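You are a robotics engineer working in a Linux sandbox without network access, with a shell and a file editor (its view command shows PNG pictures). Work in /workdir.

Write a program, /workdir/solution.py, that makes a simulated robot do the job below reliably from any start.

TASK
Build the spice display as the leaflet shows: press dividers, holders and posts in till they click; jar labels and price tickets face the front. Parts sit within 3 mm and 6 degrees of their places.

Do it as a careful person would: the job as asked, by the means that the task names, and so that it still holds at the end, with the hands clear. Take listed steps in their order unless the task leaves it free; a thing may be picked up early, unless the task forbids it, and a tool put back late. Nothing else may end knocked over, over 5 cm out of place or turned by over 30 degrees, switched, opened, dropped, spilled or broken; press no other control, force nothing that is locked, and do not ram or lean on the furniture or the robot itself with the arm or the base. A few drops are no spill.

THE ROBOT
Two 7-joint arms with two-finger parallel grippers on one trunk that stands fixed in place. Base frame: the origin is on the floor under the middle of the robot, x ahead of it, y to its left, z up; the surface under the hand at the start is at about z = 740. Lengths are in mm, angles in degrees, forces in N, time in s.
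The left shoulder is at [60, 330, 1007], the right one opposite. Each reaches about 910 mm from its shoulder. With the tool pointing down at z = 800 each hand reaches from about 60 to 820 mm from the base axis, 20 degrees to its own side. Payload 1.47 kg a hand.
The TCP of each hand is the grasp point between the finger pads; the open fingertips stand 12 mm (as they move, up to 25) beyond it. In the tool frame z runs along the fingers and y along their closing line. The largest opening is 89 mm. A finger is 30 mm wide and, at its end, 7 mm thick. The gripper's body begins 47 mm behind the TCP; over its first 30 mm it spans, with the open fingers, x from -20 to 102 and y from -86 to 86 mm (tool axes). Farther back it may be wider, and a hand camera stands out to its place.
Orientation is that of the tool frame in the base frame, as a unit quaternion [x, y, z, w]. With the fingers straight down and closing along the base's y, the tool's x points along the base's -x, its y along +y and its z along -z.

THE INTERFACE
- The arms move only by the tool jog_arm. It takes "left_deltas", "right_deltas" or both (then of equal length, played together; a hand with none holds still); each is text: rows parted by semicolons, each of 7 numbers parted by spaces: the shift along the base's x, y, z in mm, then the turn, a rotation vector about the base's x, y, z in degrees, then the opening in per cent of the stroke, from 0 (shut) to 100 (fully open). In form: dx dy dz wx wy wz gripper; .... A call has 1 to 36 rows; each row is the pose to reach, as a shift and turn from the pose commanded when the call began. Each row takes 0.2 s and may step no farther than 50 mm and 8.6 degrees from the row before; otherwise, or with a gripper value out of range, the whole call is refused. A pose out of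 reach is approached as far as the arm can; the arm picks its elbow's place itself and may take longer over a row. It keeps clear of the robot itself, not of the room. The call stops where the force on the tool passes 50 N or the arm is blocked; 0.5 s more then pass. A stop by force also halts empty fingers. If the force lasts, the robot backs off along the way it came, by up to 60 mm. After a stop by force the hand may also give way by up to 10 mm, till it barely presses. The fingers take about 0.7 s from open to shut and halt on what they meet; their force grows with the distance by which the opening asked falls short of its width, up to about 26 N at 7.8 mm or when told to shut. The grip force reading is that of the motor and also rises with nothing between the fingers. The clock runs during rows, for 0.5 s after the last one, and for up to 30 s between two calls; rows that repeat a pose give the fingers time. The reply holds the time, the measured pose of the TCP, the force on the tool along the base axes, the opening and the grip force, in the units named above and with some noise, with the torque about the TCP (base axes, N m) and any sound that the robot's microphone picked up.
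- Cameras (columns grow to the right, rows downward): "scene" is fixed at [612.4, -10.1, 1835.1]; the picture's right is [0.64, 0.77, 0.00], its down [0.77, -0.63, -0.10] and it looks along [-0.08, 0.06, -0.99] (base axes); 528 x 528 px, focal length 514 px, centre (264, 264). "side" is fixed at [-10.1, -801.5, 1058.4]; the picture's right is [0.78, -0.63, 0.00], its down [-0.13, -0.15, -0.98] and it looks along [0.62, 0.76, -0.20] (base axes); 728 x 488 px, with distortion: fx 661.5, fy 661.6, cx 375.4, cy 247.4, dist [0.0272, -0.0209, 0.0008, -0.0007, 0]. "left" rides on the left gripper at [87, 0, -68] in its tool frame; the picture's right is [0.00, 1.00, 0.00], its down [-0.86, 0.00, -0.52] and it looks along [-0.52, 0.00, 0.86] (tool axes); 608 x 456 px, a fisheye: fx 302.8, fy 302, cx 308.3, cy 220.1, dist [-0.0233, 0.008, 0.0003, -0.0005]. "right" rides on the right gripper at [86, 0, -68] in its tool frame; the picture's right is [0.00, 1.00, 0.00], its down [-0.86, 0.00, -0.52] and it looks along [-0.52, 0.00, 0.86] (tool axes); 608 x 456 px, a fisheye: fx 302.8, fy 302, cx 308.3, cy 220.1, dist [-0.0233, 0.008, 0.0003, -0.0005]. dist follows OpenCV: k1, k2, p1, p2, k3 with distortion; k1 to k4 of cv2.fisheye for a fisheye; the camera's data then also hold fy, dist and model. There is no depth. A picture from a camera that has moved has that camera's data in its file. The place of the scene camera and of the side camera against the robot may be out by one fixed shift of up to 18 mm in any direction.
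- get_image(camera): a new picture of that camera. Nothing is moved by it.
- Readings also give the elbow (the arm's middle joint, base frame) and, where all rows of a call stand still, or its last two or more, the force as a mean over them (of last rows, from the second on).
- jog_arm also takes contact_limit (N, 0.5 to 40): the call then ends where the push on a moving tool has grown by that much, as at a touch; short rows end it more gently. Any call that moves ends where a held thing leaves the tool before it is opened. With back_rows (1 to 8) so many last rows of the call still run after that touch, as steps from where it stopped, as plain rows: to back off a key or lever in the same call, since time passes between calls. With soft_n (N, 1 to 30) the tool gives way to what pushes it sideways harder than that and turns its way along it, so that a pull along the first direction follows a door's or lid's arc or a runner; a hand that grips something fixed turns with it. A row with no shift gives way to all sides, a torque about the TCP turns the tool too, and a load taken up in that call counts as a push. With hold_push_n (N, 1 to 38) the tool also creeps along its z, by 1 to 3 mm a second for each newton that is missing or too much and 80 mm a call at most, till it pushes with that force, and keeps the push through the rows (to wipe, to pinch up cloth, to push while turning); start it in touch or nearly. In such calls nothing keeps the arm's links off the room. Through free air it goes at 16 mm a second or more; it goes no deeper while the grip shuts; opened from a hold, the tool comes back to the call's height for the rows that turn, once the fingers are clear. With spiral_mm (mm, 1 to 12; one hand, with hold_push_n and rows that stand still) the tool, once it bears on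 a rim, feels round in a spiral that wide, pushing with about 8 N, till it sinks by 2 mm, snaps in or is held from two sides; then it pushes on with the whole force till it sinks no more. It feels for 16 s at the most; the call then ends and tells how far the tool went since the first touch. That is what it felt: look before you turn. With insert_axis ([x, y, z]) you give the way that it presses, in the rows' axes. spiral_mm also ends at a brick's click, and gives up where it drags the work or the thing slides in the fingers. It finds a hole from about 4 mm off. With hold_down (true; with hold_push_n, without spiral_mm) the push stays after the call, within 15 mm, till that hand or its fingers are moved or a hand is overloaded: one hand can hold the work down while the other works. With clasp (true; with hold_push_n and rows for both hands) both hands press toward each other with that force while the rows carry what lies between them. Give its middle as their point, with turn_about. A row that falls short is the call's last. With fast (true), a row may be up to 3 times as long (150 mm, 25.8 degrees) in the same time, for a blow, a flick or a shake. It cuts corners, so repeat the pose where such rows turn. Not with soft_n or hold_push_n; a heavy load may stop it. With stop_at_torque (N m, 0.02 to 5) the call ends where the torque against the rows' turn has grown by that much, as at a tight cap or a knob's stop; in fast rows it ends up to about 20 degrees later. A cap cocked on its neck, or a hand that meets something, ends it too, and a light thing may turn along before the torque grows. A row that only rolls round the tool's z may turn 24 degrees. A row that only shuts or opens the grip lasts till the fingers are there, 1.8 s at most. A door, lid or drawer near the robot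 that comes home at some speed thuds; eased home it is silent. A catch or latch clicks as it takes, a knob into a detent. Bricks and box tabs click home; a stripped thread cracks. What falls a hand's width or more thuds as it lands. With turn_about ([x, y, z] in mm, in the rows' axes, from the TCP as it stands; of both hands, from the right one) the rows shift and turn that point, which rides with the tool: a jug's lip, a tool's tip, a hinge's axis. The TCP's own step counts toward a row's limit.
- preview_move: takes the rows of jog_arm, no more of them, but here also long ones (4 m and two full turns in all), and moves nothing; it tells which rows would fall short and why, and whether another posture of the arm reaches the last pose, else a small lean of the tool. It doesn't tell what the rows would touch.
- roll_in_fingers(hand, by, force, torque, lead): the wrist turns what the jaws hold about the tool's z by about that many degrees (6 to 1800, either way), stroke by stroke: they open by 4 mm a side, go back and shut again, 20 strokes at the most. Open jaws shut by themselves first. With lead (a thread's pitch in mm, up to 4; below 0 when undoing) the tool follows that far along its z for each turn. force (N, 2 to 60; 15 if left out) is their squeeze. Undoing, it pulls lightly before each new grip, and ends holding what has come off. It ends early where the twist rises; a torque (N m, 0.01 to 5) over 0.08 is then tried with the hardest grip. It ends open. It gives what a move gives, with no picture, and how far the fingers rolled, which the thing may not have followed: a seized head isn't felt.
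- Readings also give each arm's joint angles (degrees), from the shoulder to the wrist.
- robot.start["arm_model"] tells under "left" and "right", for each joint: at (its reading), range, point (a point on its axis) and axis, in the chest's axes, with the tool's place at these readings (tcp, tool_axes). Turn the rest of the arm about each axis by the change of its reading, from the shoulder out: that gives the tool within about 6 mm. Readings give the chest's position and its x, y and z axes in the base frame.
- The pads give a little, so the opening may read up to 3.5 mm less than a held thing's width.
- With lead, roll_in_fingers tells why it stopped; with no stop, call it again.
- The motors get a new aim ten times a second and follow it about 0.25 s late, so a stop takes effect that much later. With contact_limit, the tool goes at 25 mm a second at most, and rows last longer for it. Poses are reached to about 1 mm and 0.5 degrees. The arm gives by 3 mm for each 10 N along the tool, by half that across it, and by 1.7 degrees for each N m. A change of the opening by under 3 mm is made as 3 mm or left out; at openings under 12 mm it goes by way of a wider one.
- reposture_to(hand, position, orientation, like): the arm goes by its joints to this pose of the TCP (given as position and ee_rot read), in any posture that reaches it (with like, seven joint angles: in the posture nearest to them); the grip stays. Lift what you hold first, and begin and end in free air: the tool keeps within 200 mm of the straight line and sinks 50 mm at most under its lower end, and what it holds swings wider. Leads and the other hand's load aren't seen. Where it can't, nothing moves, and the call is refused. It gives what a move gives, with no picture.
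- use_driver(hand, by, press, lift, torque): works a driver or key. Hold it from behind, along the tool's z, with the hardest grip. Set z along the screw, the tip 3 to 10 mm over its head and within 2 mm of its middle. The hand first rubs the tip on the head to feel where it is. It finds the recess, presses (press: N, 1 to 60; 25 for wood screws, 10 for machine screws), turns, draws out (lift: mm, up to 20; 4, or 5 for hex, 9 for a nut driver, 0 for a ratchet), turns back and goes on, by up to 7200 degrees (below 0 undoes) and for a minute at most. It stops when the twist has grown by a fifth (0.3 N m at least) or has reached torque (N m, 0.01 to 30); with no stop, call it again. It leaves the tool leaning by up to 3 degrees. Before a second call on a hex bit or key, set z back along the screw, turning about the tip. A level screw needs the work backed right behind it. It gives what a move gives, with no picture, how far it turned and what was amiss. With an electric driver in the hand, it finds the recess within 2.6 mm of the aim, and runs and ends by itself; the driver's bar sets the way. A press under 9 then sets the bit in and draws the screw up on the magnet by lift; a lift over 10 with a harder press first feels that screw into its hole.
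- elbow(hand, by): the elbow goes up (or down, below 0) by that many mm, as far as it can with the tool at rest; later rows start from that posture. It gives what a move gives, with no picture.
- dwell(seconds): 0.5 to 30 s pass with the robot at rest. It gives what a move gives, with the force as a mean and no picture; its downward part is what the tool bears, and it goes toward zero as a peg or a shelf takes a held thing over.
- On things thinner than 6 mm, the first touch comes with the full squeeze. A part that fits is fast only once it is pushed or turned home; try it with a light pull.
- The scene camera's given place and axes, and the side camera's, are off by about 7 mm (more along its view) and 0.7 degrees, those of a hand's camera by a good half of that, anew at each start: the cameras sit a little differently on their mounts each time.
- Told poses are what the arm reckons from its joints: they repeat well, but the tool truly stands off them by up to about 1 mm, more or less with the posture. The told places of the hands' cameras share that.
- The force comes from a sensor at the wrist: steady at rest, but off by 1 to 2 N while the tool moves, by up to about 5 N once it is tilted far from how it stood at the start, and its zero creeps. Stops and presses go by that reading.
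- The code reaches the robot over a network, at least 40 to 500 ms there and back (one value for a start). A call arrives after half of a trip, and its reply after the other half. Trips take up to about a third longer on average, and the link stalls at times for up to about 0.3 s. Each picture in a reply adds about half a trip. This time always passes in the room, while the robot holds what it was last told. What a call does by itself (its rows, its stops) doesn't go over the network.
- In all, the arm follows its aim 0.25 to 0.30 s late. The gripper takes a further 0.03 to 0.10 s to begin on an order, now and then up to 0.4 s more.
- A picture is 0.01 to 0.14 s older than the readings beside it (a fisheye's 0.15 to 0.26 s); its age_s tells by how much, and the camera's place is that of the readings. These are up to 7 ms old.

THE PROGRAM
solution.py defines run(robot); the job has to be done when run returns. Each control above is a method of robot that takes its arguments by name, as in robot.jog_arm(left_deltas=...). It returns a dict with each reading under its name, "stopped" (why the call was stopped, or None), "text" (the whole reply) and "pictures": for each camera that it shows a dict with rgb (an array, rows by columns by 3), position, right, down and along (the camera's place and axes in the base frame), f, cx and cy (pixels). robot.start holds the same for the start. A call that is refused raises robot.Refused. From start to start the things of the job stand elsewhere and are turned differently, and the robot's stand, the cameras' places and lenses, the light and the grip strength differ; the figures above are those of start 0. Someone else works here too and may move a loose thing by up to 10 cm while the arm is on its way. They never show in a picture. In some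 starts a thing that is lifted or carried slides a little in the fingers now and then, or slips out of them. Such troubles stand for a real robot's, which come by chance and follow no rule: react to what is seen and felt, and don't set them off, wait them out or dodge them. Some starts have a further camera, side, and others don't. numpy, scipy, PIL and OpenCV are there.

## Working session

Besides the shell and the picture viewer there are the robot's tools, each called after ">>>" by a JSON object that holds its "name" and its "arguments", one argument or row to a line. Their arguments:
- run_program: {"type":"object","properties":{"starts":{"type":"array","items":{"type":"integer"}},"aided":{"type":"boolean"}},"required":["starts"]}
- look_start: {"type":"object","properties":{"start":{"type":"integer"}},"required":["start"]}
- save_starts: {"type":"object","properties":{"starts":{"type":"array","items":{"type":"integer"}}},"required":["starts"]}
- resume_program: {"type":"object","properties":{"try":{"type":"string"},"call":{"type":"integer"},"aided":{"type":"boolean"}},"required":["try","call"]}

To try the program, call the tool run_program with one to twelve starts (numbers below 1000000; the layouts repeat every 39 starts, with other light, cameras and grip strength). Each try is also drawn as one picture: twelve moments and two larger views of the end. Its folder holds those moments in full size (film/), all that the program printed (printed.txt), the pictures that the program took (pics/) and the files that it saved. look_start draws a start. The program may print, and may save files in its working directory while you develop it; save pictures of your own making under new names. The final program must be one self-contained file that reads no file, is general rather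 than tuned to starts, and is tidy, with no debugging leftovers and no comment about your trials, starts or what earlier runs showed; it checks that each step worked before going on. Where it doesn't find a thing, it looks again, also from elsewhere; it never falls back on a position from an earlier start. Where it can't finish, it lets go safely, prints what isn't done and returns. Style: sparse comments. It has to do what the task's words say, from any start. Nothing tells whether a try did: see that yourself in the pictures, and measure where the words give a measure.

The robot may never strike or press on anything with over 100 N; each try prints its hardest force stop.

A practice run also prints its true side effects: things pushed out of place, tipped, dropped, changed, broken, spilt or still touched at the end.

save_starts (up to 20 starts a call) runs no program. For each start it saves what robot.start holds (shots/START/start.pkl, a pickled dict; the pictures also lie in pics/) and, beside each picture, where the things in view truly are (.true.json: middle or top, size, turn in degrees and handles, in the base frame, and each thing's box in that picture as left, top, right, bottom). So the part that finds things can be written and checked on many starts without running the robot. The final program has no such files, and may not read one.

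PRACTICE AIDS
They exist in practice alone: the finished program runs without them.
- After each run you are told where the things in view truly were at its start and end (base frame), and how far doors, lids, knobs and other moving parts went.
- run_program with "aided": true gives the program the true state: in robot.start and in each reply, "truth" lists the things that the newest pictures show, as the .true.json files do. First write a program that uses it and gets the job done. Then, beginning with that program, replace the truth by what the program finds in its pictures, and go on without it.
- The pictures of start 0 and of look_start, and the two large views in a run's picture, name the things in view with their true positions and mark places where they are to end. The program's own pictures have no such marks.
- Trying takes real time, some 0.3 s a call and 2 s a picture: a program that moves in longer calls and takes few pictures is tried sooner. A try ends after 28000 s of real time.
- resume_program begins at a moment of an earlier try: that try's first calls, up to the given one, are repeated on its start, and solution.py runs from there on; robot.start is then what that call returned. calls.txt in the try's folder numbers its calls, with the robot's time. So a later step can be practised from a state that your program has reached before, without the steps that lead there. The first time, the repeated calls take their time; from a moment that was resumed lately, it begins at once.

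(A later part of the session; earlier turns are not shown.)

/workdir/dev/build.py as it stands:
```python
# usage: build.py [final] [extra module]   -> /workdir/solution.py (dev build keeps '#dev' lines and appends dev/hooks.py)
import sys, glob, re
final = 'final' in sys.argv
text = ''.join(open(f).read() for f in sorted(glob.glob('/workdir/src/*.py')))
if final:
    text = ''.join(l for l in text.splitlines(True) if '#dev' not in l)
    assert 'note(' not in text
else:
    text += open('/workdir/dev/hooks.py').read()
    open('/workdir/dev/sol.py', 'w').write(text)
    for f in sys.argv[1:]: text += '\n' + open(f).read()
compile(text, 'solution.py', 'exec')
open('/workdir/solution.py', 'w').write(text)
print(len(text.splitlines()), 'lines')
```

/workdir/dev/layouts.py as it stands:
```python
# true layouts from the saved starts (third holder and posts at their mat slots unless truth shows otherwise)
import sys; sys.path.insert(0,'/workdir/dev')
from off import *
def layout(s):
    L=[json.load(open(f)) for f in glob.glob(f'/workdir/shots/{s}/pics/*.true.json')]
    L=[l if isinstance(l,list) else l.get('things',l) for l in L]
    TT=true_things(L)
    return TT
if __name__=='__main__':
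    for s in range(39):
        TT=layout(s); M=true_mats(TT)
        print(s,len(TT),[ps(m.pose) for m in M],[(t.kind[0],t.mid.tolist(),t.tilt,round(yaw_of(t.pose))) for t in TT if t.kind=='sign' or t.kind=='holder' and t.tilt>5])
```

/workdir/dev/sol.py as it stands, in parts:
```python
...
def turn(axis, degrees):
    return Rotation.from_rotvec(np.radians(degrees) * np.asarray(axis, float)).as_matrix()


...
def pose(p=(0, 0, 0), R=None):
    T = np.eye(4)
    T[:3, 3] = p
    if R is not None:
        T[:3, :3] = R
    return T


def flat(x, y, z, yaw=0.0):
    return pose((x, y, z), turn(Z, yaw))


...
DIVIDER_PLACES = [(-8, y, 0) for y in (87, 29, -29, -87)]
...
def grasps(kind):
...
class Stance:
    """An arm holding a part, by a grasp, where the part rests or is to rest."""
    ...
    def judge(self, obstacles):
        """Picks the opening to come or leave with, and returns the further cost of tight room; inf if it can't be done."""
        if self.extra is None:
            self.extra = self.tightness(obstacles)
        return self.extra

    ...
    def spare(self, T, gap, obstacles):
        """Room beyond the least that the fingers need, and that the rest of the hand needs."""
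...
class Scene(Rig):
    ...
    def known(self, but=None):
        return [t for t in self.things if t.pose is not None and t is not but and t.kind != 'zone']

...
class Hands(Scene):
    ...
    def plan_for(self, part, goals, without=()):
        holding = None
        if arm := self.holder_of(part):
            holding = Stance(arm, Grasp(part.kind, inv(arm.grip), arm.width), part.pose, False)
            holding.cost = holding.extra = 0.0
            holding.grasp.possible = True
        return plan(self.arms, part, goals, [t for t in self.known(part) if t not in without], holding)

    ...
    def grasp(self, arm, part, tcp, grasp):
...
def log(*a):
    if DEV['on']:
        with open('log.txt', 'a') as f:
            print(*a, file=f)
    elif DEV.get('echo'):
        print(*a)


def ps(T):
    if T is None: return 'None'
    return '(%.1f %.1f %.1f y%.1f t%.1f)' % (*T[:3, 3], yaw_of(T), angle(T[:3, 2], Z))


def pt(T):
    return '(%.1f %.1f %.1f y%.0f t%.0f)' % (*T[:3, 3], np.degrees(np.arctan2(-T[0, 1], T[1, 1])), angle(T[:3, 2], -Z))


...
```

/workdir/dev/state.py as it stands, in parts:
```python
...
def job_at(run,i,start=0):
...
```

>>> {"name": "run_program", "arguments": {
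  "starts": [29,38,5,15]
}}

```text
start 29: the program ran to its end; ended at 712 s after 338 calls; force stops 0; side effects: none; picture: runs/018_start29/film.png
truly, at the start (base frame, mm): header sign middle [614.0, -290.0, 779.0], turned -90.0 degrees; red price ticket middle [448.0, 230.0, 770.0], turned -90.0 degrees; chilli flake jar middle [648.0, 310.0, 794.0], turned -76.0 degrees; chilli flake jar middle [548.0, 390.0, 794.0], turned -112.0 degrees; yellow price ticket middle [448.0, 390.0, 770.0], turned -90.0 degrees; five spice jar middle [648.0, 230.0, 794.0], turned -82.0 degrees; five spice jar middle [548.0, 310.0, 794.0], turned -65.0 degrees; green price ticket middle [448.0, 310.0, 770.0], turned -90.0 degrees; green pepper jar middle [648.0, 390.0, 794.0], turned -100.0 degrees; green pepper jar middle [548.0, 230.0, 794.0], turned -107.0 degrees; lane divider middle [468.0, -212.0, 768.0], turned -90.0 degrees; lane divider middle [468.0, -264.0, 768.0], turned -90.0 degrees; lane divider middle [468.0, -316.0, 768.0], turned -90.0 degrees; lane divider middle [468.0, -368.0, 768.0], turned -90.0 degrees; ticket holder middle [563.0, -208.0, 758.0], turned -90.0 degrees; ticket holder middle [563.0, -290.0, 758.0], turned -90.0 degrees
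truly, at the end (base frame, mm): header sign middle [615.0, -291.0, 779.0], turned -90.0 degrees; red price ticket middle [486.0, -261.0, 753.0], turned -89.0 degrees; chilli flake jar middle [648.0, 310.0, 794.0], turned -76.0 degrees; chilli flake jar middle [548.0, 390.0, 794.0], turned -112.0 degrees; yellow price ticket middle [417.0, 23.0, 741.0], turned -174.0 degrees; five spice jar middle [648.0, 230.0, 794.0], turned -82.0 degrees; five spice jar middle [548.0, 310.0, 794.0], turned -65.0 degrees; green price ticket middle [448.0, 310.0, 770.0], turned -90.0 degrees; green pepper jar middle [648.0, 390.0, 794.0], turned -100.0 degrees; green pepper jar middle [548.0, 230.0, 794.0], turned -107.0 degrees; lane divider middle [560.0, 97.0, 774.0], turned -90.0 degrees; lane divider middle [560.0, 39.0, 774.0], turned -90.0 degrees; lane divider middle [560.0, -19.0, 774.0], turned -90.0 degrees; lane divider middle [470.0, -369.0, 768.0], turned -90.0 degrees; ticket holder middle [564.0, -209.0, 758.0], turned -90.0 degrees; ticket holder middle [564.0, -291.0, 758.0], turned -90.0 degrees
The display is built.

start 38: the program ran to its end; ended at 1243 s after 589 calls; force stops 0; side effects: none; picture: runs/018_start38/film.png
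truly, at the start (base frame, mm): header sign middle [606.0, -325.0, 767.0], turned -170.0 degrees; red price ticket middle [448.0, 330.0, 770.0], turned -90.0 degrees; chilli flake jar middle [648.0, 410.0, 794.0], turned -76.0 degrees; chilli flake jar middle [548.0, 490.0, 794.0], turned -112.0 degrees; yellow price ticket middle [448.0, 490.0, 770.0], turned -90.0 degrees; five spice jar middle [648.0, 330.0, 794.0], turned -82.0 degrees; five spice jar middle [548.0, 410.0, 794.0], turned -65.0 degrees; green price ticket middle [448.0, 410.0, 770.0], turned -90.0 degrees; green pepper jar middle [666.0, 509.0, 794.0], turned 156.0 degrees; green pepper jar middle [548.0, 330.0, 794.0], turned -107.0 degrees; lane divider middle [463.0, -118.0, 768.0], turned -86.0 degrees; lane divider middle [467.0, -170.0, 768.0], turned -86.0 degrees; lane divider middle [471.0, -222.0, 768.0], turned -86.0 degrees; lane divider middle [475.0, -274.0, 768.0], turned -86.0 degrees; ticket holder middle [557.0, -107.0, 758.0], turned -86.0 degrees; ticket holder middle [563.0, -189.0, 758.0], turned -86.0 degrees
truly, at the end (base frame, mm): header sign middle [606.0, -325.0, 767.0], turned -170.0 degrees; red price ticket middle [461.0, -111.0, 753.0], turned 176.0 degrees; chilli flake jar middle [648.0, 410.0, 794.0], turned -76.0 degrees; chilli flake jar middle [548.0, 490.0, 794.0], turned -112.0 degrees; yellow price ticket middle [438.0, 139.0, 741.0], turned -178.0 degrees; five spice jar middle [648.0, 330.0, 794.0], turned -82.0 degrees; five spice jar middle [548.0, 410.0, 794.0], turned -65.0 degrees; green price ticket middle [448.0, 410.0, 770.0], turned -90.0 degrees; green pepper jar middle [666.0, 509.0, 794.0], turned 156.0 degrees; green pepper jar middle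 [548.0, 330.0, 794.0], turned -107.0 degrees; lane divider middle [560.0, 197.0, 774.0], turned -90.0 degrees; lane divider middle [427.0, 87.0, 744.0], turned 82.0 degrees; lane divider middle [541.0, 123.0, 762.0], turned 64.0 degrees; lane divider middle [475.0, -274.0, 768.0], turned -86.0 degrees; ticket holder middle [557.0, -107.0, 758.0], turned -86.0 degrees; ticket holder middle [564.0, -189.0, 758.0], turned -86.0 degrees
Not done: divider 2 dev step limit
Not done: divider 3 dev step limit
The display is built.

start 5: the program ran to its end; ended at 615 s after 274 calls; force stops 0; side effects: none; picture: runs/018_start5/film.png
truly, at the start (base frame, mm): header sign middle [664.0, -290.0, 779.0], turned -90.0 degrees; red price ticket middle [498.0, 230.0, 770.0], turned -90.0 degrees; chilli flake jar middle [698.0, 310.0, 794.0], turned -76.0 degrees; chilli flake jar middle [598.0, 390.0, 794.0], turned -112.0 degrees; yellow price ticket middle [498.0, 390.0, 770.0], turned -90.0 degrees; five spice jar middle [698.0, 230.0, 794.0], turned -82.0 degrees; five spice jar middle [598.0, 310.0, 794.0], turned -65.0 degrees; green price ticket middle [498.0, 310.0, 770.0], turned -90.0 degrees; green pepper jar middle [698.0, 390.0, 794.0], turned -100.0 degrees; green pepper jar middle [598.0, 230.0, 794.0], turned -107.0 degrees; lane divider middle [518.0, -212.0, 768.0], turned -90.0 degrees; lane divider middle [518.0, -264.0, 768.0], turned -90.0 degrees; lane divider middle [518.0, -316.0, 768.0], turned -90.0 degrees; lane divider middle [518.0, -368.0, 768.0], turned -90.0 degrees; ticket holder middle [613.0, -208.0, 758.0], turned -90.0 degrees; ticket holder middle [613.0, -290.0, 758.0], turned -90.0 degrees
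truly, at the end (base frame, mm): header sign middle [664.0, -290.0, 779.0], turned -90.0 degrees; red price ticket middle [498.0, 230.0, 770.0], turned -90.0 degrees; chilli flake jar middle [698.0, 310.0, 794.0], turned -76.0 degrees; chilli flake jar middle [598.0, 390.0, 794.0], turned -112.0 degrees; yellow price ticket middle [468.0, -13.0, 741.0], turned 179.0 degrees; five spice jar middle [698.0, 230.0, 794.0], turned -82.0 degrees; five spice jar middle [598.0, 310.0, 794.0], turned -65.0 degrees; green price ticket middle [498.0, 310.0, 770.0], turned -90.0 degrees; green pepper jar middle [698.0, 390.0, 794.0], turned -100.0 degrees; green pepper jar middle [598.0, 230.0, 794.0], turned -107.0 degrees; lane divider middle [610.0, 97.0, 774.0], turned -90.0 degrees; lane divider middle [610.0, 39.0, 774.0], turned -90.0 degrees; lane divider middle [610.0, -19.0, 774.0], turned -90.0 degrees; lane divider middle [518.0, -368.0, 768.0], turned -90.0 degrees; ticket holder middle [613.0, -208.0, 758.0], turned -90.0 degrees; ticket holder middle [613.0, -290.0, 758.0], turned -90.0 degrees
The display is built.

start 15: the program ran to its end; ended at 663 s after 280 calls; force stops 0; side effects: none; picture: runs/018_start15/film.png
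truly, at the start (base frame, mm): header sign middle [664.0, -240.0, 779.0], turned -90.0 degrees; red price ticket middle [498.0, 280.0, 770.0], turned -90.0 degrees; chilli flake jar middle [698.0, 360.0, 794.0], turned -76.0 degrees; chilli flake jar middle [598.0, 440.0, 794.0], turned -112.0 degrees; yellow price ticket middle [498.0, 440.0, 770.0], turned -90.0 degrees; five spice jar middle [698.0, 280.0, 794.0], turned -82.0 degrees; five spice jar middle [598.0, 360.0, 794.0], turned -65.0 degrees; green price ticket middle [498.0, 360.0, 770.0], turned -90.0 degrees; green pepper jar middle [698.0, 440.0, 794.0], turned -100.0 degrees; green pepper jar middle [598.0, 280.0, 794.0], turned -107.0 degrees; lane divider middle [518.0, -162.0, 768.0], turned -90.0 degrees; lane divider middle [518.0, -214.0, 768.0], turned -90.0 degrees; lane divider middle [518.0, -266.0, 768.0], turned -90.0 degrees; lane divider middle [518.0, -318.0, 768.0], turned -90.0 degrees; ticket holder middle [613.0, -158.0, 758.0], turned -90.0 degrees; ticket holder middle [613.0, -240.0, 758.0], turned -90.0 degrees
truly, at the end (base frame, mm): header sign middle [664.0, -240.0, 779.0], turned -90.0 degrees; red price ticket middle [537.0, -169.0, 753.0], turned -90.0 degrees; chilli flake jar middle [698.0, 360.0, 794.0], turned -76.0 degrees; chilli flake jar middle [598.0, 440.0, 794.0], turned -112.0 degrees; yellow price ticket middle [471.0, 106.0, 741.0], turned 173.0 degrees; five spice jar middle [698.0, 280.0, 794.0], turned -82.0 degrees; five spice jar middle [598.0, 360.0, 794.0], turned -65.0 degrees; green price ticket middle [498.0, 360.0, 770.0], turned -90.0 degrees; green pepper jar middle [698.0, 440.0, 794.0], turned -100.0 degrees; green pepper jar middle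 [598.0, 280.0, 794.0], turned -107.0 degrees; lane divider middle [610.0, 147.0, 774.0], turned -90.0 degrees; lane divider middle [610.0, 89.0, 774.0], turned -90.0 degrees; lane divider middle [610.0, 31.0, 774.0], turned -90.0 degrees; lane divider middle [518.0, -318.0, 768.0], turned -90.0 degrees; ticket holder middle [613.0, -158.0, 758.0], turned -90.0 degrees; ticket holder middle [613.0, -240.0, 758.0], turned -90.0 degrees
The display is built.
```

```bash
cd /workdir; cat > /tmp/p.py <<'EOF'
import glob,collections
rows=[]
for f in sorted(glob.glob('runs/018_*/log.txt')):
    for l in open(f):
        if l.startswith('PINCH'):
            w=l.split(); rows.append((f[14:16],w[1],w[2],w[4],w[5],w[6],w[7],float(w[9]),float(w[11]),float(w[13]),float(w[15]),float(w[17])))
for k,name in enumerate('start hand where more depth close tilt'.split()):
    c=collections.defaultdict(lambda:[0,0])
    for r in rows: c[r[k]][0]+=r[-1]>40; c[r[k]][1]+=1
    print(name,dict(c))
for r in rows:
    if r[-1]<40: print(r)
EOF
python3 /tmp/p.py; grep -h '^TROUBLE\|^SKIP' runs/018_start{5,29,15}/log.txt | cut -c1-120; echo; grep -E '^(STEP|TROUBLE|SKIP|plan|found|best|seat|align|aside|drag|gone|inspect)' runs/018_start38/log.txt | cut -c1-150 | head -60
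```

```text
start {'15': [10, 12], '29': [14, 15], '38': [27, 29], '5/': [12, 12]}
hand {'left': [62, 67], 'right': [1, 1]}
where {'table': [38, 43], 'mat': [25, 25]}
more {'26': [29, 34], '6': [34, 34]}
depth {'0': [27, 28], '4': [36, 40]}
close {'shut': [38, 39], 'steps': [25, 29]}
tilt {'0': [34, 35], '20': [29, 33]}
('15', 'left', 'table', '26', '0', 'steps', '20', 0.7, 1.2, 49.2, 0.7, 0.0)
('15', 'left', 'table', '26', '4', 'steps', '20', 0.7, 7.4, 58.9, 2.9, 0.0)
('29', 'left', 'table', '26', '4', 'steps', '0', -0.1, 7.1, 50.4, 3.2, 0.0)
('38', 'left', 'table', '26', '4', 'steps', '20', 8.1, 4.7, 40.3, 5.0, 0.0)
('38', 'left', 'table', '26', '4', 'shut', '20', 8.4, 5.8, 0.0, 8.2, 0.0)
TROUBLE the red ticket slipped out of the fingers
TROUBLE stopped in row 1 (left hand): the held thing left the tool; the commanded pose is now the measured one
TROUBLE the left arm fell short

best red jar (547.7 489.7 752.4 y3.0 t0.1) 1.22 [6, 7, 8, 9]
found red jar (547.7 489.7 752.4 y-22.1 t0.1) 1.22
best red jar (647.5 409.3 752.3 y1.8 t0.1) 1.2 [6, 7, 8, 9]
found red jar (647.5 409.3 752.3 y14.9 t0.1) 1.2
best yellow jar (547.7 409.8 752.3 y-0.4 t0.1) 1.18 [6, 7, 8, 9]
found yellow jar (547.7 409.8 752.3 y21.6 t0.1) 1.18
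best yellow jar (647.2 329.4 752.3 y0.3 t0.1) 1.16 [6, 7, 8, 9]
found yellow jar (647.2 329.4 752.3 y0.3 t0.1) 1.16
best green jar (665.8 508.2 752.2 y5.1 t0.1) 1.27 [6, 7, 8, 9]
found green jar (665.8 508.2 752.2 y-112.9 t0.1) 1.27
best green jar (547.5 329.7 752.3 y-3.4 t0.0) 1.24 [6, 7, 8, 9]
found green jar (547.5 329.7 752.3 y-19.4 t0.0) 1.24
best sign (605.0 -325.1 740.2 y99.9 t0.1) 1.22 [14, 15, 16, 17]
found sign (605.0 -325.1 740.2 y99.9 t0.1) 1.22
STEP divider 1 127.1 50 36.07 203.41
plan divider (462.8 -117.8 752.2 y4.1 t0.1) 0.97 right (458.9 -118.1 796.7 y-176 t15) 31 right (556.1 197.3 802.7 y180 t15) 21
align 0 (560.2 196.5 776.9 y0.0 t0.3) 1.37 0.29 True [19, 20]
seat divider True (559.6 197.2 758.4 y0.0 t0.3) (559.2 197.3 758.2 y-0.1 t0.0)
STEP divider 2 192.0 66 38.6 269.88
plan divider (466.5 -169.8 752.2 y4.2 t0.1) 0.36 right (466.5 -169.8 797.2 y-176 t0) 31 right (559.1 139.3 803.2 y180 t0) 21
TROUBLE the divider slipped out of the fingers
best divider (548.3 104.9 762.3 y177.2 t92.7) 1.04 [22, 23, 24, 25]
found divider (548.3 104.9 762.3 y177.2 t92.7) 1.04
drag divider [549.12 120.76 767.06] [ 0. 22.  0.]
best divider (549.9 110.1 762.3 y177.2 t92.5) 1.16 [26, 27, 28, 29]
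found divider (549.9 110.1 762.3 y177.2 t92.5) 1.16
drag divider [596.62 171.94 758.2 ] [-54.45 -54.45   0.  ]
best divider (539.7 70.8 762.7 y179.9 t90.0) 0.98 [30, 31, 32, 33]
found divider (539.7 70.8 762.7 y179.9 t90.0) 0.98
drag divider [539.69  86.73 767.33] [-49.5  49.5   0. ]
SKIP divider 2 dev step limit
STEP divider 3 418.4 125 129.65 564.14
plan divider (470.3 -221.6 752.2 y4.1 t0.0) 0.15 right (470.3 -221.6 797.2 y-176 t0) 31 right (559.9 81.0 803.2 y180 t0) 21
align 0 (559.9 80.8 774.0 y-0.3 t0.1) 3.31 0.15 True [35, 36]
align 1 (559.1 81.0 772.3 y-0.3 t0.1) 0.51 0.23 True [37, 38]
seat divider False (564.8 82.8 766.4 y-0.8 t1.0) (559.5 81.2 758.2 y-0.1 t0.0)
align 0 (555.6 81.3 779.0 y-0.3 t7.4) 8.87 7.39 True [39, 40]
align 1 (559.0 82.0 772.5 y-0.1 t0.5) 0.98 0.5 True [41, 42]
seat divider False (559.1 83.7 770.8 y0.7 t0.4) (559.3 81.2 758.2 y-0.1 t0.0)
align 0 (558.3 81.2 775.8 y-0.0 t0.4) 2.13 0.43 True [43, 44]
seat divider False (556.8 79.2 770.1 y3.6 t0.3) (559.5 81.2 758.2 y-0.1 t0.0)
align 0 (558.4 80.8 777.4 y0.0 t3.0) 3.03 2.99 True [45, 46]
align 1 (558.8 81.6 772.5 y-0.1 t0.5) 1.01 0.54 True [47, 48]
seat divider False (562.1 75.8 772.2 y1.0 t0.7) (559.5 81.3 758.2 y-0.1 t0.0)
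TROUBLE the divider would not go in
plan divider (559.2 74.5 772.0 y1.1 t0.2) 0.26 right (555.7 74.9 817.0 y-178 t11) None right (555.9 82.0 803.2 y-180 t11) 21
align 0 (558.3 79.9 774.7 y-0.2 t0.8) 3.7 0.79 True [49, 50]
align 1 (559.6 81.5 772.4 y-0.0 t0.2) 0.52 0.25 True [51, 52]
seat divider False (564.6 82.8 766.3 y-0.8 t1.1) (559.8 81.2 758.2 y-0.1 t0.0)
align 0 (557.1 82.0 777.7 y-0.2 t4.6) 5.03 4.6 True [53, 54]
align 1 (558.6 81.3 772.8 y0.1 t3.3) 3.6 3.31 True [55, 56]
align 2 (559.6 81.5 772.1 y0.2 t0.0) 0.48 0.32 True [57, 58]
seat divider False (559.4 83.3 771.0 y-1.2 t0.2) (559.7 81.3 758.2 y-0.1 t0.0)
align 0 (559.5 80.7 775.5 y-0.2 t0.4) 2.14 0.39 True [59, 60]
seat divider False (557.5 83.9 770.1 y2.5 t0.2) (559.5 81.3 758.2 y-0.1 t0.0)
align 0 (559.4 80.7 776.5 y0.0 t0.1) 1.05 0.2 True [61, 62]
seat divider False (555.3 78.2 769.5 y0.6 t0.1) (559.5 81.2 758.2 y-0.1 t0.0)
TROUBLE the divider would not go in
SKIP divider 3 dev step limit
plan red ticket (447.8 330.4 752.4 y0.0 t0.0) 0.29 left (447.8 330.4 802.4 y-90 t0) 28 left (463.6 -126.0 827.2 y-180 t0) 18
```

```bash
cd /workdir
cat dev/state.py; sed -n 1,200p dev/t_job.py | head -60
```

```text
# rebuild a Job (on the kinematic Fake) in the state of a recorded view
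from off import *
def job_at(run,i,start=0):
    v=load(run,[i])[0]; fk=Fake(start); job=Job(fk)
    job.things=[]; job.parts=[]
    for k,c,T,p in v.things:
        if k=='zone': job.things.append(Thing('zone',None,shape=ZONE)); continue
        t=Thing(k,T,c); t.placed=p; job.things.append(t)
        if k=='base': job.base=t
        elif 'mat' in k: job.mats[k]=t
        elif k!='leaflet': job.parts.append(t)
    job.table=v.table; job.lanes=list(COLOURS)
    for a,(T,q,gap,h) in zip(job.arms,v.arms):
        fk.put(fk.arms[a.side],T,q); fk.r[a.side+'_finger_gap']=gap; a.read(fk.r); a.aim=a.pose; a.opening=gap/.888
        if h is not None:
            a.held=job.things[h]; a.grip=inv(T)@a.held.pose; a.width=gap; fk.width[a.side]=gap
    return job,v
# offline: the whole job on the kinematic robot with perfect sight
import sys; sys.path.insert(0,'/workdir/dev')
from t_plan import *
import sol, traceback
class V: id=0
def dry(s,verbose=False):
    job=world(s); fk=job.robot; rng=np.random.default_rng(s); out=[]; M=job.mats['parts mat']
    if s in (0,4,5,6,10,12,20,24,25,28,29,32,36):
        p=[p for p in job.parts if p.kind=='holder'][2]
        while True:
            T=M.pose@flat(rng.uniform(20,125),-rng.uniform(138,155),-6,90+rng.uniform(-45,45)+180*rng.integers(2))@pose(R=turn(Y,90)); p.pose=T@pose(-p.shape.centre)
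            if min(apart(p,t) for t in job.known(p))>1: break
    obs=[]
    def look(self): return V()
    Arm.look=look
    def confirm(part,view,l=0): return True
    job.confirm=confirm; job.study=lambda p:None; job.review=lambda *a:None; job.anchor=lambda v:v; job.measure=lambda *a:True
    def hunt(p): raise RuntimeError('hunt')
    job.hunt=hunt
    def inspect(arm,part,place,strict):
        job.observe(arm,part,place,.7*part.shape.hi[2]); part.placed=True
    job.inspect=inspect
    def observe(arm,part,place,h,again=0):
        goal=job.base.pose@place; v=Job.observe(job,arm,part,place,h,again); e=moved(arm.other.pose,CAMERA)-moved(goal,(0,0,30))
        obs.append('!' if len(v)<2 else '%.0f/%.0f/%.0f'%(min(a:=angle(e*(1,1,0),arm.pose[:3,1]*(1,1,0)),180-a),90-angle(e,Z),norm(e)/10)); return v
    job.observe=observe
    def grasp(arm,part,tcp,g):
        fk.width[arm.side]=g.width-.3; Job.grasp(job,arm,part,tcp,g)
    job.grasp=grasp
    def let_go(arm,gap,way): fk.width[arm.side]=0; Job.let_go(job,arm,gap,way)
    job.let_go=let_go
    def feel(self,way,force,speed):
        if force>20 and way[2]<0: job.clicks+=1; way=way+30*Z
        if force==2.5: return F(self,way+6*Z,force,speed)
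        if force==3: 
            self.jog([shifted(self.aim,-20*Z)]); return True
        return F(self,way,force,speed)
    Arm.feel=feel
    def jog(self,poses,**o):
        if 'spiral_mm' in o: job.clicks+=1; return J(self,[shifted(self.aim,-11*Z)])
        return J(self,poses,**o)
    Arm.jog=jog
    def drag(part,goals):
        Job.nudge(job,part,goals); part.pose=part.hints[-1]; obs.append('DRAG')
    job.nudge=drag
    def aside(part,spot): obs.append('ASIDE-'+part.kind); Job.put_aside(job,part,spot)
    job.put_aside=aside
    def rec(t,keep=None): obs.append('TROUBLE(%s)'%t); Job.recover(job,t,keep)
    job.recover=rec
    c0=time.process_time()
    for a in job.arms: a.park()
    for st in job.steps():
        t=fk.t; obs.clear()
        try: job.install(st)
        except Trouble as e: obs.append('FAILED')
        o=[x for i,x in enumerate(obs) if x not in obs[:i]]
        if verbose or any(x[0] in '!DATF' or int(x.split('/')[0])>46 and st.kind not in ROUND or int(x.split('/')[1])>55 for x in o): out.append('%s %.0fs %s;'%(st.name,fk.t-t,' '.join(o)))
    print(s,job.base.pose[:2,3].astype(int),'T%.0f cpu%.0f'%(fk.t,time.process_time()-c0),*out,flush=True)
F=Arm.feel; J=Arm.jog
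if __name__=='__main__':
```

```bash
cd /workdir && python3 dev/build.py && cd dev && sed -n 1,30p t_plan.py && cat > k4.py <<'EOF'
from state import *
job,v=job_at('018_start38',33,38)
part=[t for t in job.parts if t.pose is None][0]
for T in (flat(539.7,70.8,762.7,0)@pose(R=turn(Z,179.9)@turn(X,90)), flat(548.3,104.9,762.3,177.2)@pose(R=turn(X,92.7))):
    part.pose=T; goal=job.base.pose@pose(DIVIDER_PLACES[1]); obs=job.known(part)
    print(ps(T),part.centre)
    picks=[Stance(a,g,T,False) for g in grasps('divider') for a in job.arms if T[2,:3]@g.tcp[:3,2]<-.48 and abs(T[2,:3]@g.tcp[:3,1])<.5]
    ok=[s for s in picks if s.judge(obs)<np.inf]
    print(len(picks),[(s.arm.side,pt(s.tcp),s.gap) for s in ok][:6])
    print([(pt(s.tcp),s.grasp.possible,round(s.spare(s.tcp,41,obs),1)) for s in picks if s.tilt<20 and s.arm.side=='left'])
    t=time.time(); print(job.plan_for(part,[goal]),time.time()-t)
EOF
python3 k4.py
```

```text
2303 lines
# offline: plan all 19 steps on the true layouts
from layouts import *
def world(s):
    job=Job(Fake(s)); TT=layout(s); M=true_mats(TT)
    B=flat(round((M[0].pose[0,3]+2)/50)*50+18,round((M[0].pose[1,3]-10)/50)*50+310,758)
    job.base=Thing('base',B); job.mats={m.kind:m for m in M}; job.things+=job.parts+[job.base,*M,Thing('leaflet',B@flat(165,0,-18,8*(-1)**s))]; job.lanes=list(COLOURS)
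    for t in TT:
        p=next(p for p in job.parts if (p.kind,p.colour)==(t.kind,t.colour) and p.pose is None)
        R=turn(Z,yaw_of(t.pose))
        if t.tilt>45: R=R@turn(Y,90)
        p.pose=pose(t.mid-R@p.shape.centre,R) if t.tilt>45 else t.pose
    P=[p for p in job.parts if p.kind=='post']
    for p,x in zip(P,MAT_POSTS): p.pose=M[0].pose@pose(x)
    for p in job.parts:
        if p.pose is None: p.pose=M[0].pose@pose(MAT_HOLDERS[2])
    return job
if __name__=='__main__':
  for s in map(int,sys.argv[1:]):
    job=world(s); out=[]; t0=time.time()
    for st in job.steps():
        kind=st.kind; goal=job.base.pose@st.place; part=job.choose(st); w=job.plan_for(part,[goal])
        out.append(kind[0]+('NONE' if w is None else '%.1f%s%.0f/%.0f'%(w.cost,w.pick.arm.side[0].upper()+(w.place.arm.side[0].upper() if w.meet is not None else ''),w.pick.tilt,w.place.tilt)))
        part.pose,part.placed=goal,True
    print(s,job.base.pose[:2,3].astype(int),' '.join(out),'%.0fs'%(time.time()-t0),flush=True)
(539.7 70.8 762.7 y179.9 t90.0) [539.72783799  86.74997571 762.7       ]
36 [('left', '(539.7 90.8 782.6 y-0 t0)', 66), ('right', '(539.7 90.8 782.6 y-0 t0)', 66), ('left', '(539.7 90.8 782.6 y180 t0)', 66), ('right', '(539.7 90.8 782.6 y180 t0)', 66)]
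[('(534.6 90.8 782.0 y-0 t15)', np.True_, -1.0), ('(534.6 90.8 782.0 y180 t15)', np.True_, -1.0), ('(539.7 90.8 782.6 y-0 t0)', np.True_, 6), ('(539.7 90.8 782.6 y180 t0)', np.True_, 6), ('(544.9 90.8 782.0 y-0 t15)', np.True_, -1.0), ('(544.9 90.8 782.0 y180 t15)', np.True_, -1.0)]
None 1.4300148487091064
(548.3 104.9 762.3 y177.2 t92.7) [549.07828887 120.81327254 761.54865211]
36 []
[('(544.2 126.0 780.6 y-3 t15)', np.True_, -1.0), ('(544.2 126.0 780.6 y177 t15)', np.True_, -1.0), ('(549.3 125.8 781.3 y-3 t3)', np.True_, -1.0), ('(549.3 125.8 781.3 y177 t3)', np.True_, -1.0), ('(554.5 125.5 780.6 y-3 t15)', np.True_, -1.0), ('(554.5 125.5 780.6 y177 t15)', np.True_, -1.0)]
None 0.01801896095275879
```

```bash
cd /workdir && for f in runs/01[2-6]_*/log.txt; do awk '/^plan post/ {p=1} p && /^sight post/ {print $NF; p=0}' $f; done | sort -n | tr '\n' ' '; echo; for k in divider holder sign ticket jar; do echo $k $(for f in runs/01[4-6]_*/log.txt; do awk -v k=$k '$1=="plan" && ($2==k || $3==k) {p=1} p && $1=="sight" {print $NF; p=0}' $f; done | sort -n | head -14 | tr '\n' ' '); done
```

```text
-0.06 0.01 0.05 0.14 0.19 0.26 0.31 0.32 0.69 0.7 0.71 0.73 0.75 0.75 0.76 0.76 0.77 0.77 0.78 0.78 0.78 0.78 0.78 0.79 0.79 0.81 0.81 0.81 0.81 0.82 0.82 0.82 0.83 0.83 0.83 0.84 0.84 0.84 0.84 0.84 0.84 0.85 0.85 0.85 0.86 0.87 0.87 0.87 0.87 0.87 0.88 0.88 0.88 0.89 0.89 0.89 0.89 0.9 0.9 0.9 0.9 0.91 0.91 0.91 0.91 0.92 0.93 0.93 0.94 0.94 0.94 0.95 0.97 0.98 0.98 0.99 1.0 1.01 1.03 1.04 1.05 
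divider 0.57 0.58 0.64 0.65 0.69 0.69 0.7 0.71 0.71 0.71 0.75 0.75 0.77 0.77
holder 0.24 0.29 0.31 0.34 0.35 0.38 0.38 0.38 0.44 0.52 0.52 0.53 0.54 0.54
sign 1.11 1.13 1.15 1.17 1.17 1.17 1.18 1.18 1.18 1.18 1.19 1.19 1.19 1.2
ticket 0.38 0.69 0.71 0.71 0.72 0.74 0.76 0.76 0.76 0.77 0.78 0.78 0.78 0.79
jar 0.99 1.06 1.1 1.12 1.16 1.17 1.18 1.19 1.19 1.19 1.2 1.2 1.2 1.2
```

```bash
cd /workdir && for f in runs/01[46]_*/log.txt; do awk -v f=${f:5:11} '$1=="plan" && ($2=="holder"||$2=="divider") {p=1; pl=$2" "$3" "$4" "$5" "$7} p==1 && $1=="sight" {p=2; s=$3" "$4" "$5" met "$(NF-4)" len "$(NF-3)" share "$(NF-2)" spill "$(NF-1)" w "$NF; w=$NF} p==2 && ($1=="best"||$1~/^#/) {if (w<.66) print f, pl, "|", s, "|", $1, $3,$4,$5,$8; p=0}' $f; done | cut -c1-190 | head -40
```

```text
016_start19 divider (518.2 -265.7 752.3 t0.1) | (518.0 -265.7 752.3 met 0.8 len 782.9 share -0.27 spill 2.234229e-05 w 0.65 | best (403.9 -195.9 747.3 0.71
016_start19 divider (518.1 -265.7 751.7 t0.1) | (517.8 -265.6 751.7 met 0.74 len 781.64 share -0.3 spill 1.0404552e-05 w 0.57 | best (399.9 -193.4 743.8 0.79
016_start19 divider (518.3 -265.5 752.1 t0.2) | (517.8 -266.1 752.1 met 0.74 len 781.13 share -0.27 spill 4.5859424e-06 w 0.58 | best (530.0 -266.1 759.3 0.45
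016_start19 divider (517.9 -265.7 751.8 t0.6) | (517.6 -266.0 751.8 met 0.73 len 782.63 share -0.15 spill 9.915595e-05 w 0.64 | best (403.1 -278.2 747.2 0.71
016_start19 holder (612.7 -240.4 766.1 t0.2) | (641.4 -84.3 745.3 met 0.24 len 2004.19 share 0.94 spill 0.57580984 w 0.35 | best (613.7 -239.8 751.4 1.19
016_start19 holder (613.5 -240.2 765.8 t0.5) | (598.2 -98.5 745.7 met 0.29 len 1695.28 share 0.94 spill 0.52521545 w 0.44 | best (614.1 -240.0 752.1 1.21
016_start19 holder (613.4 -240.1 766.4 t0.5) | (621.8 -97.3 744.1 met 0.25 len 1447.91 share 0.93 spill 0.77992046 w 0.24 | best (614.3 -239.6 751.9 1.21
016_start19 holder (613.0 -158.5 766.0 t0.1) | (645.8 -99.2 745.0 met 0.25 len 1825.15 share 0.94 spill 0.61872697 w 0.34 | best (613.6 -158.4 751.9 1.15
016_start19 holder (613.1 -158.1 765.0 t0.5) | (593.3 -98.0 744.9 met 0.28 len 1885.84 share 0.94 spill 0.60332125 w 0.38 | best (613.3 -158.6 752.0 1.22
016_start19 holder (613.0 -158.8 765.9 t1.1) | (646.0 -83.3 744.8 met 0.25 len 2234.1 share 0.94 spill 0.56006163 w 0.38 | best (613.8 -158.2 752.0 1.15
016_start19 holder (613.6 -322.3 766.4 t0.3) | (608.2 -98.5 747.0 met 0.28 len 1845.84 share 0.93 spill 0.74314135 w 0.29 | best (613.9 -321.9 751.9 1.19
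016_start19 holder (613.4 -321.8 765.6 t0.9) | (602.0 -101.1 758.5 met 0.29 len 1374.25 share 0.9 spill 0.58228934 w 0.38 | best (613.9 -322.0 751.9 1.19
016_start19 holder (613.9 -322.2 766.0 t0.7) | (604.6 -100.1 744.6 met 0.26 len 1738.65 share 0.92 spill 0.67546517 w 0.31 | best (613.7 -321.8 751.8 1.19
```

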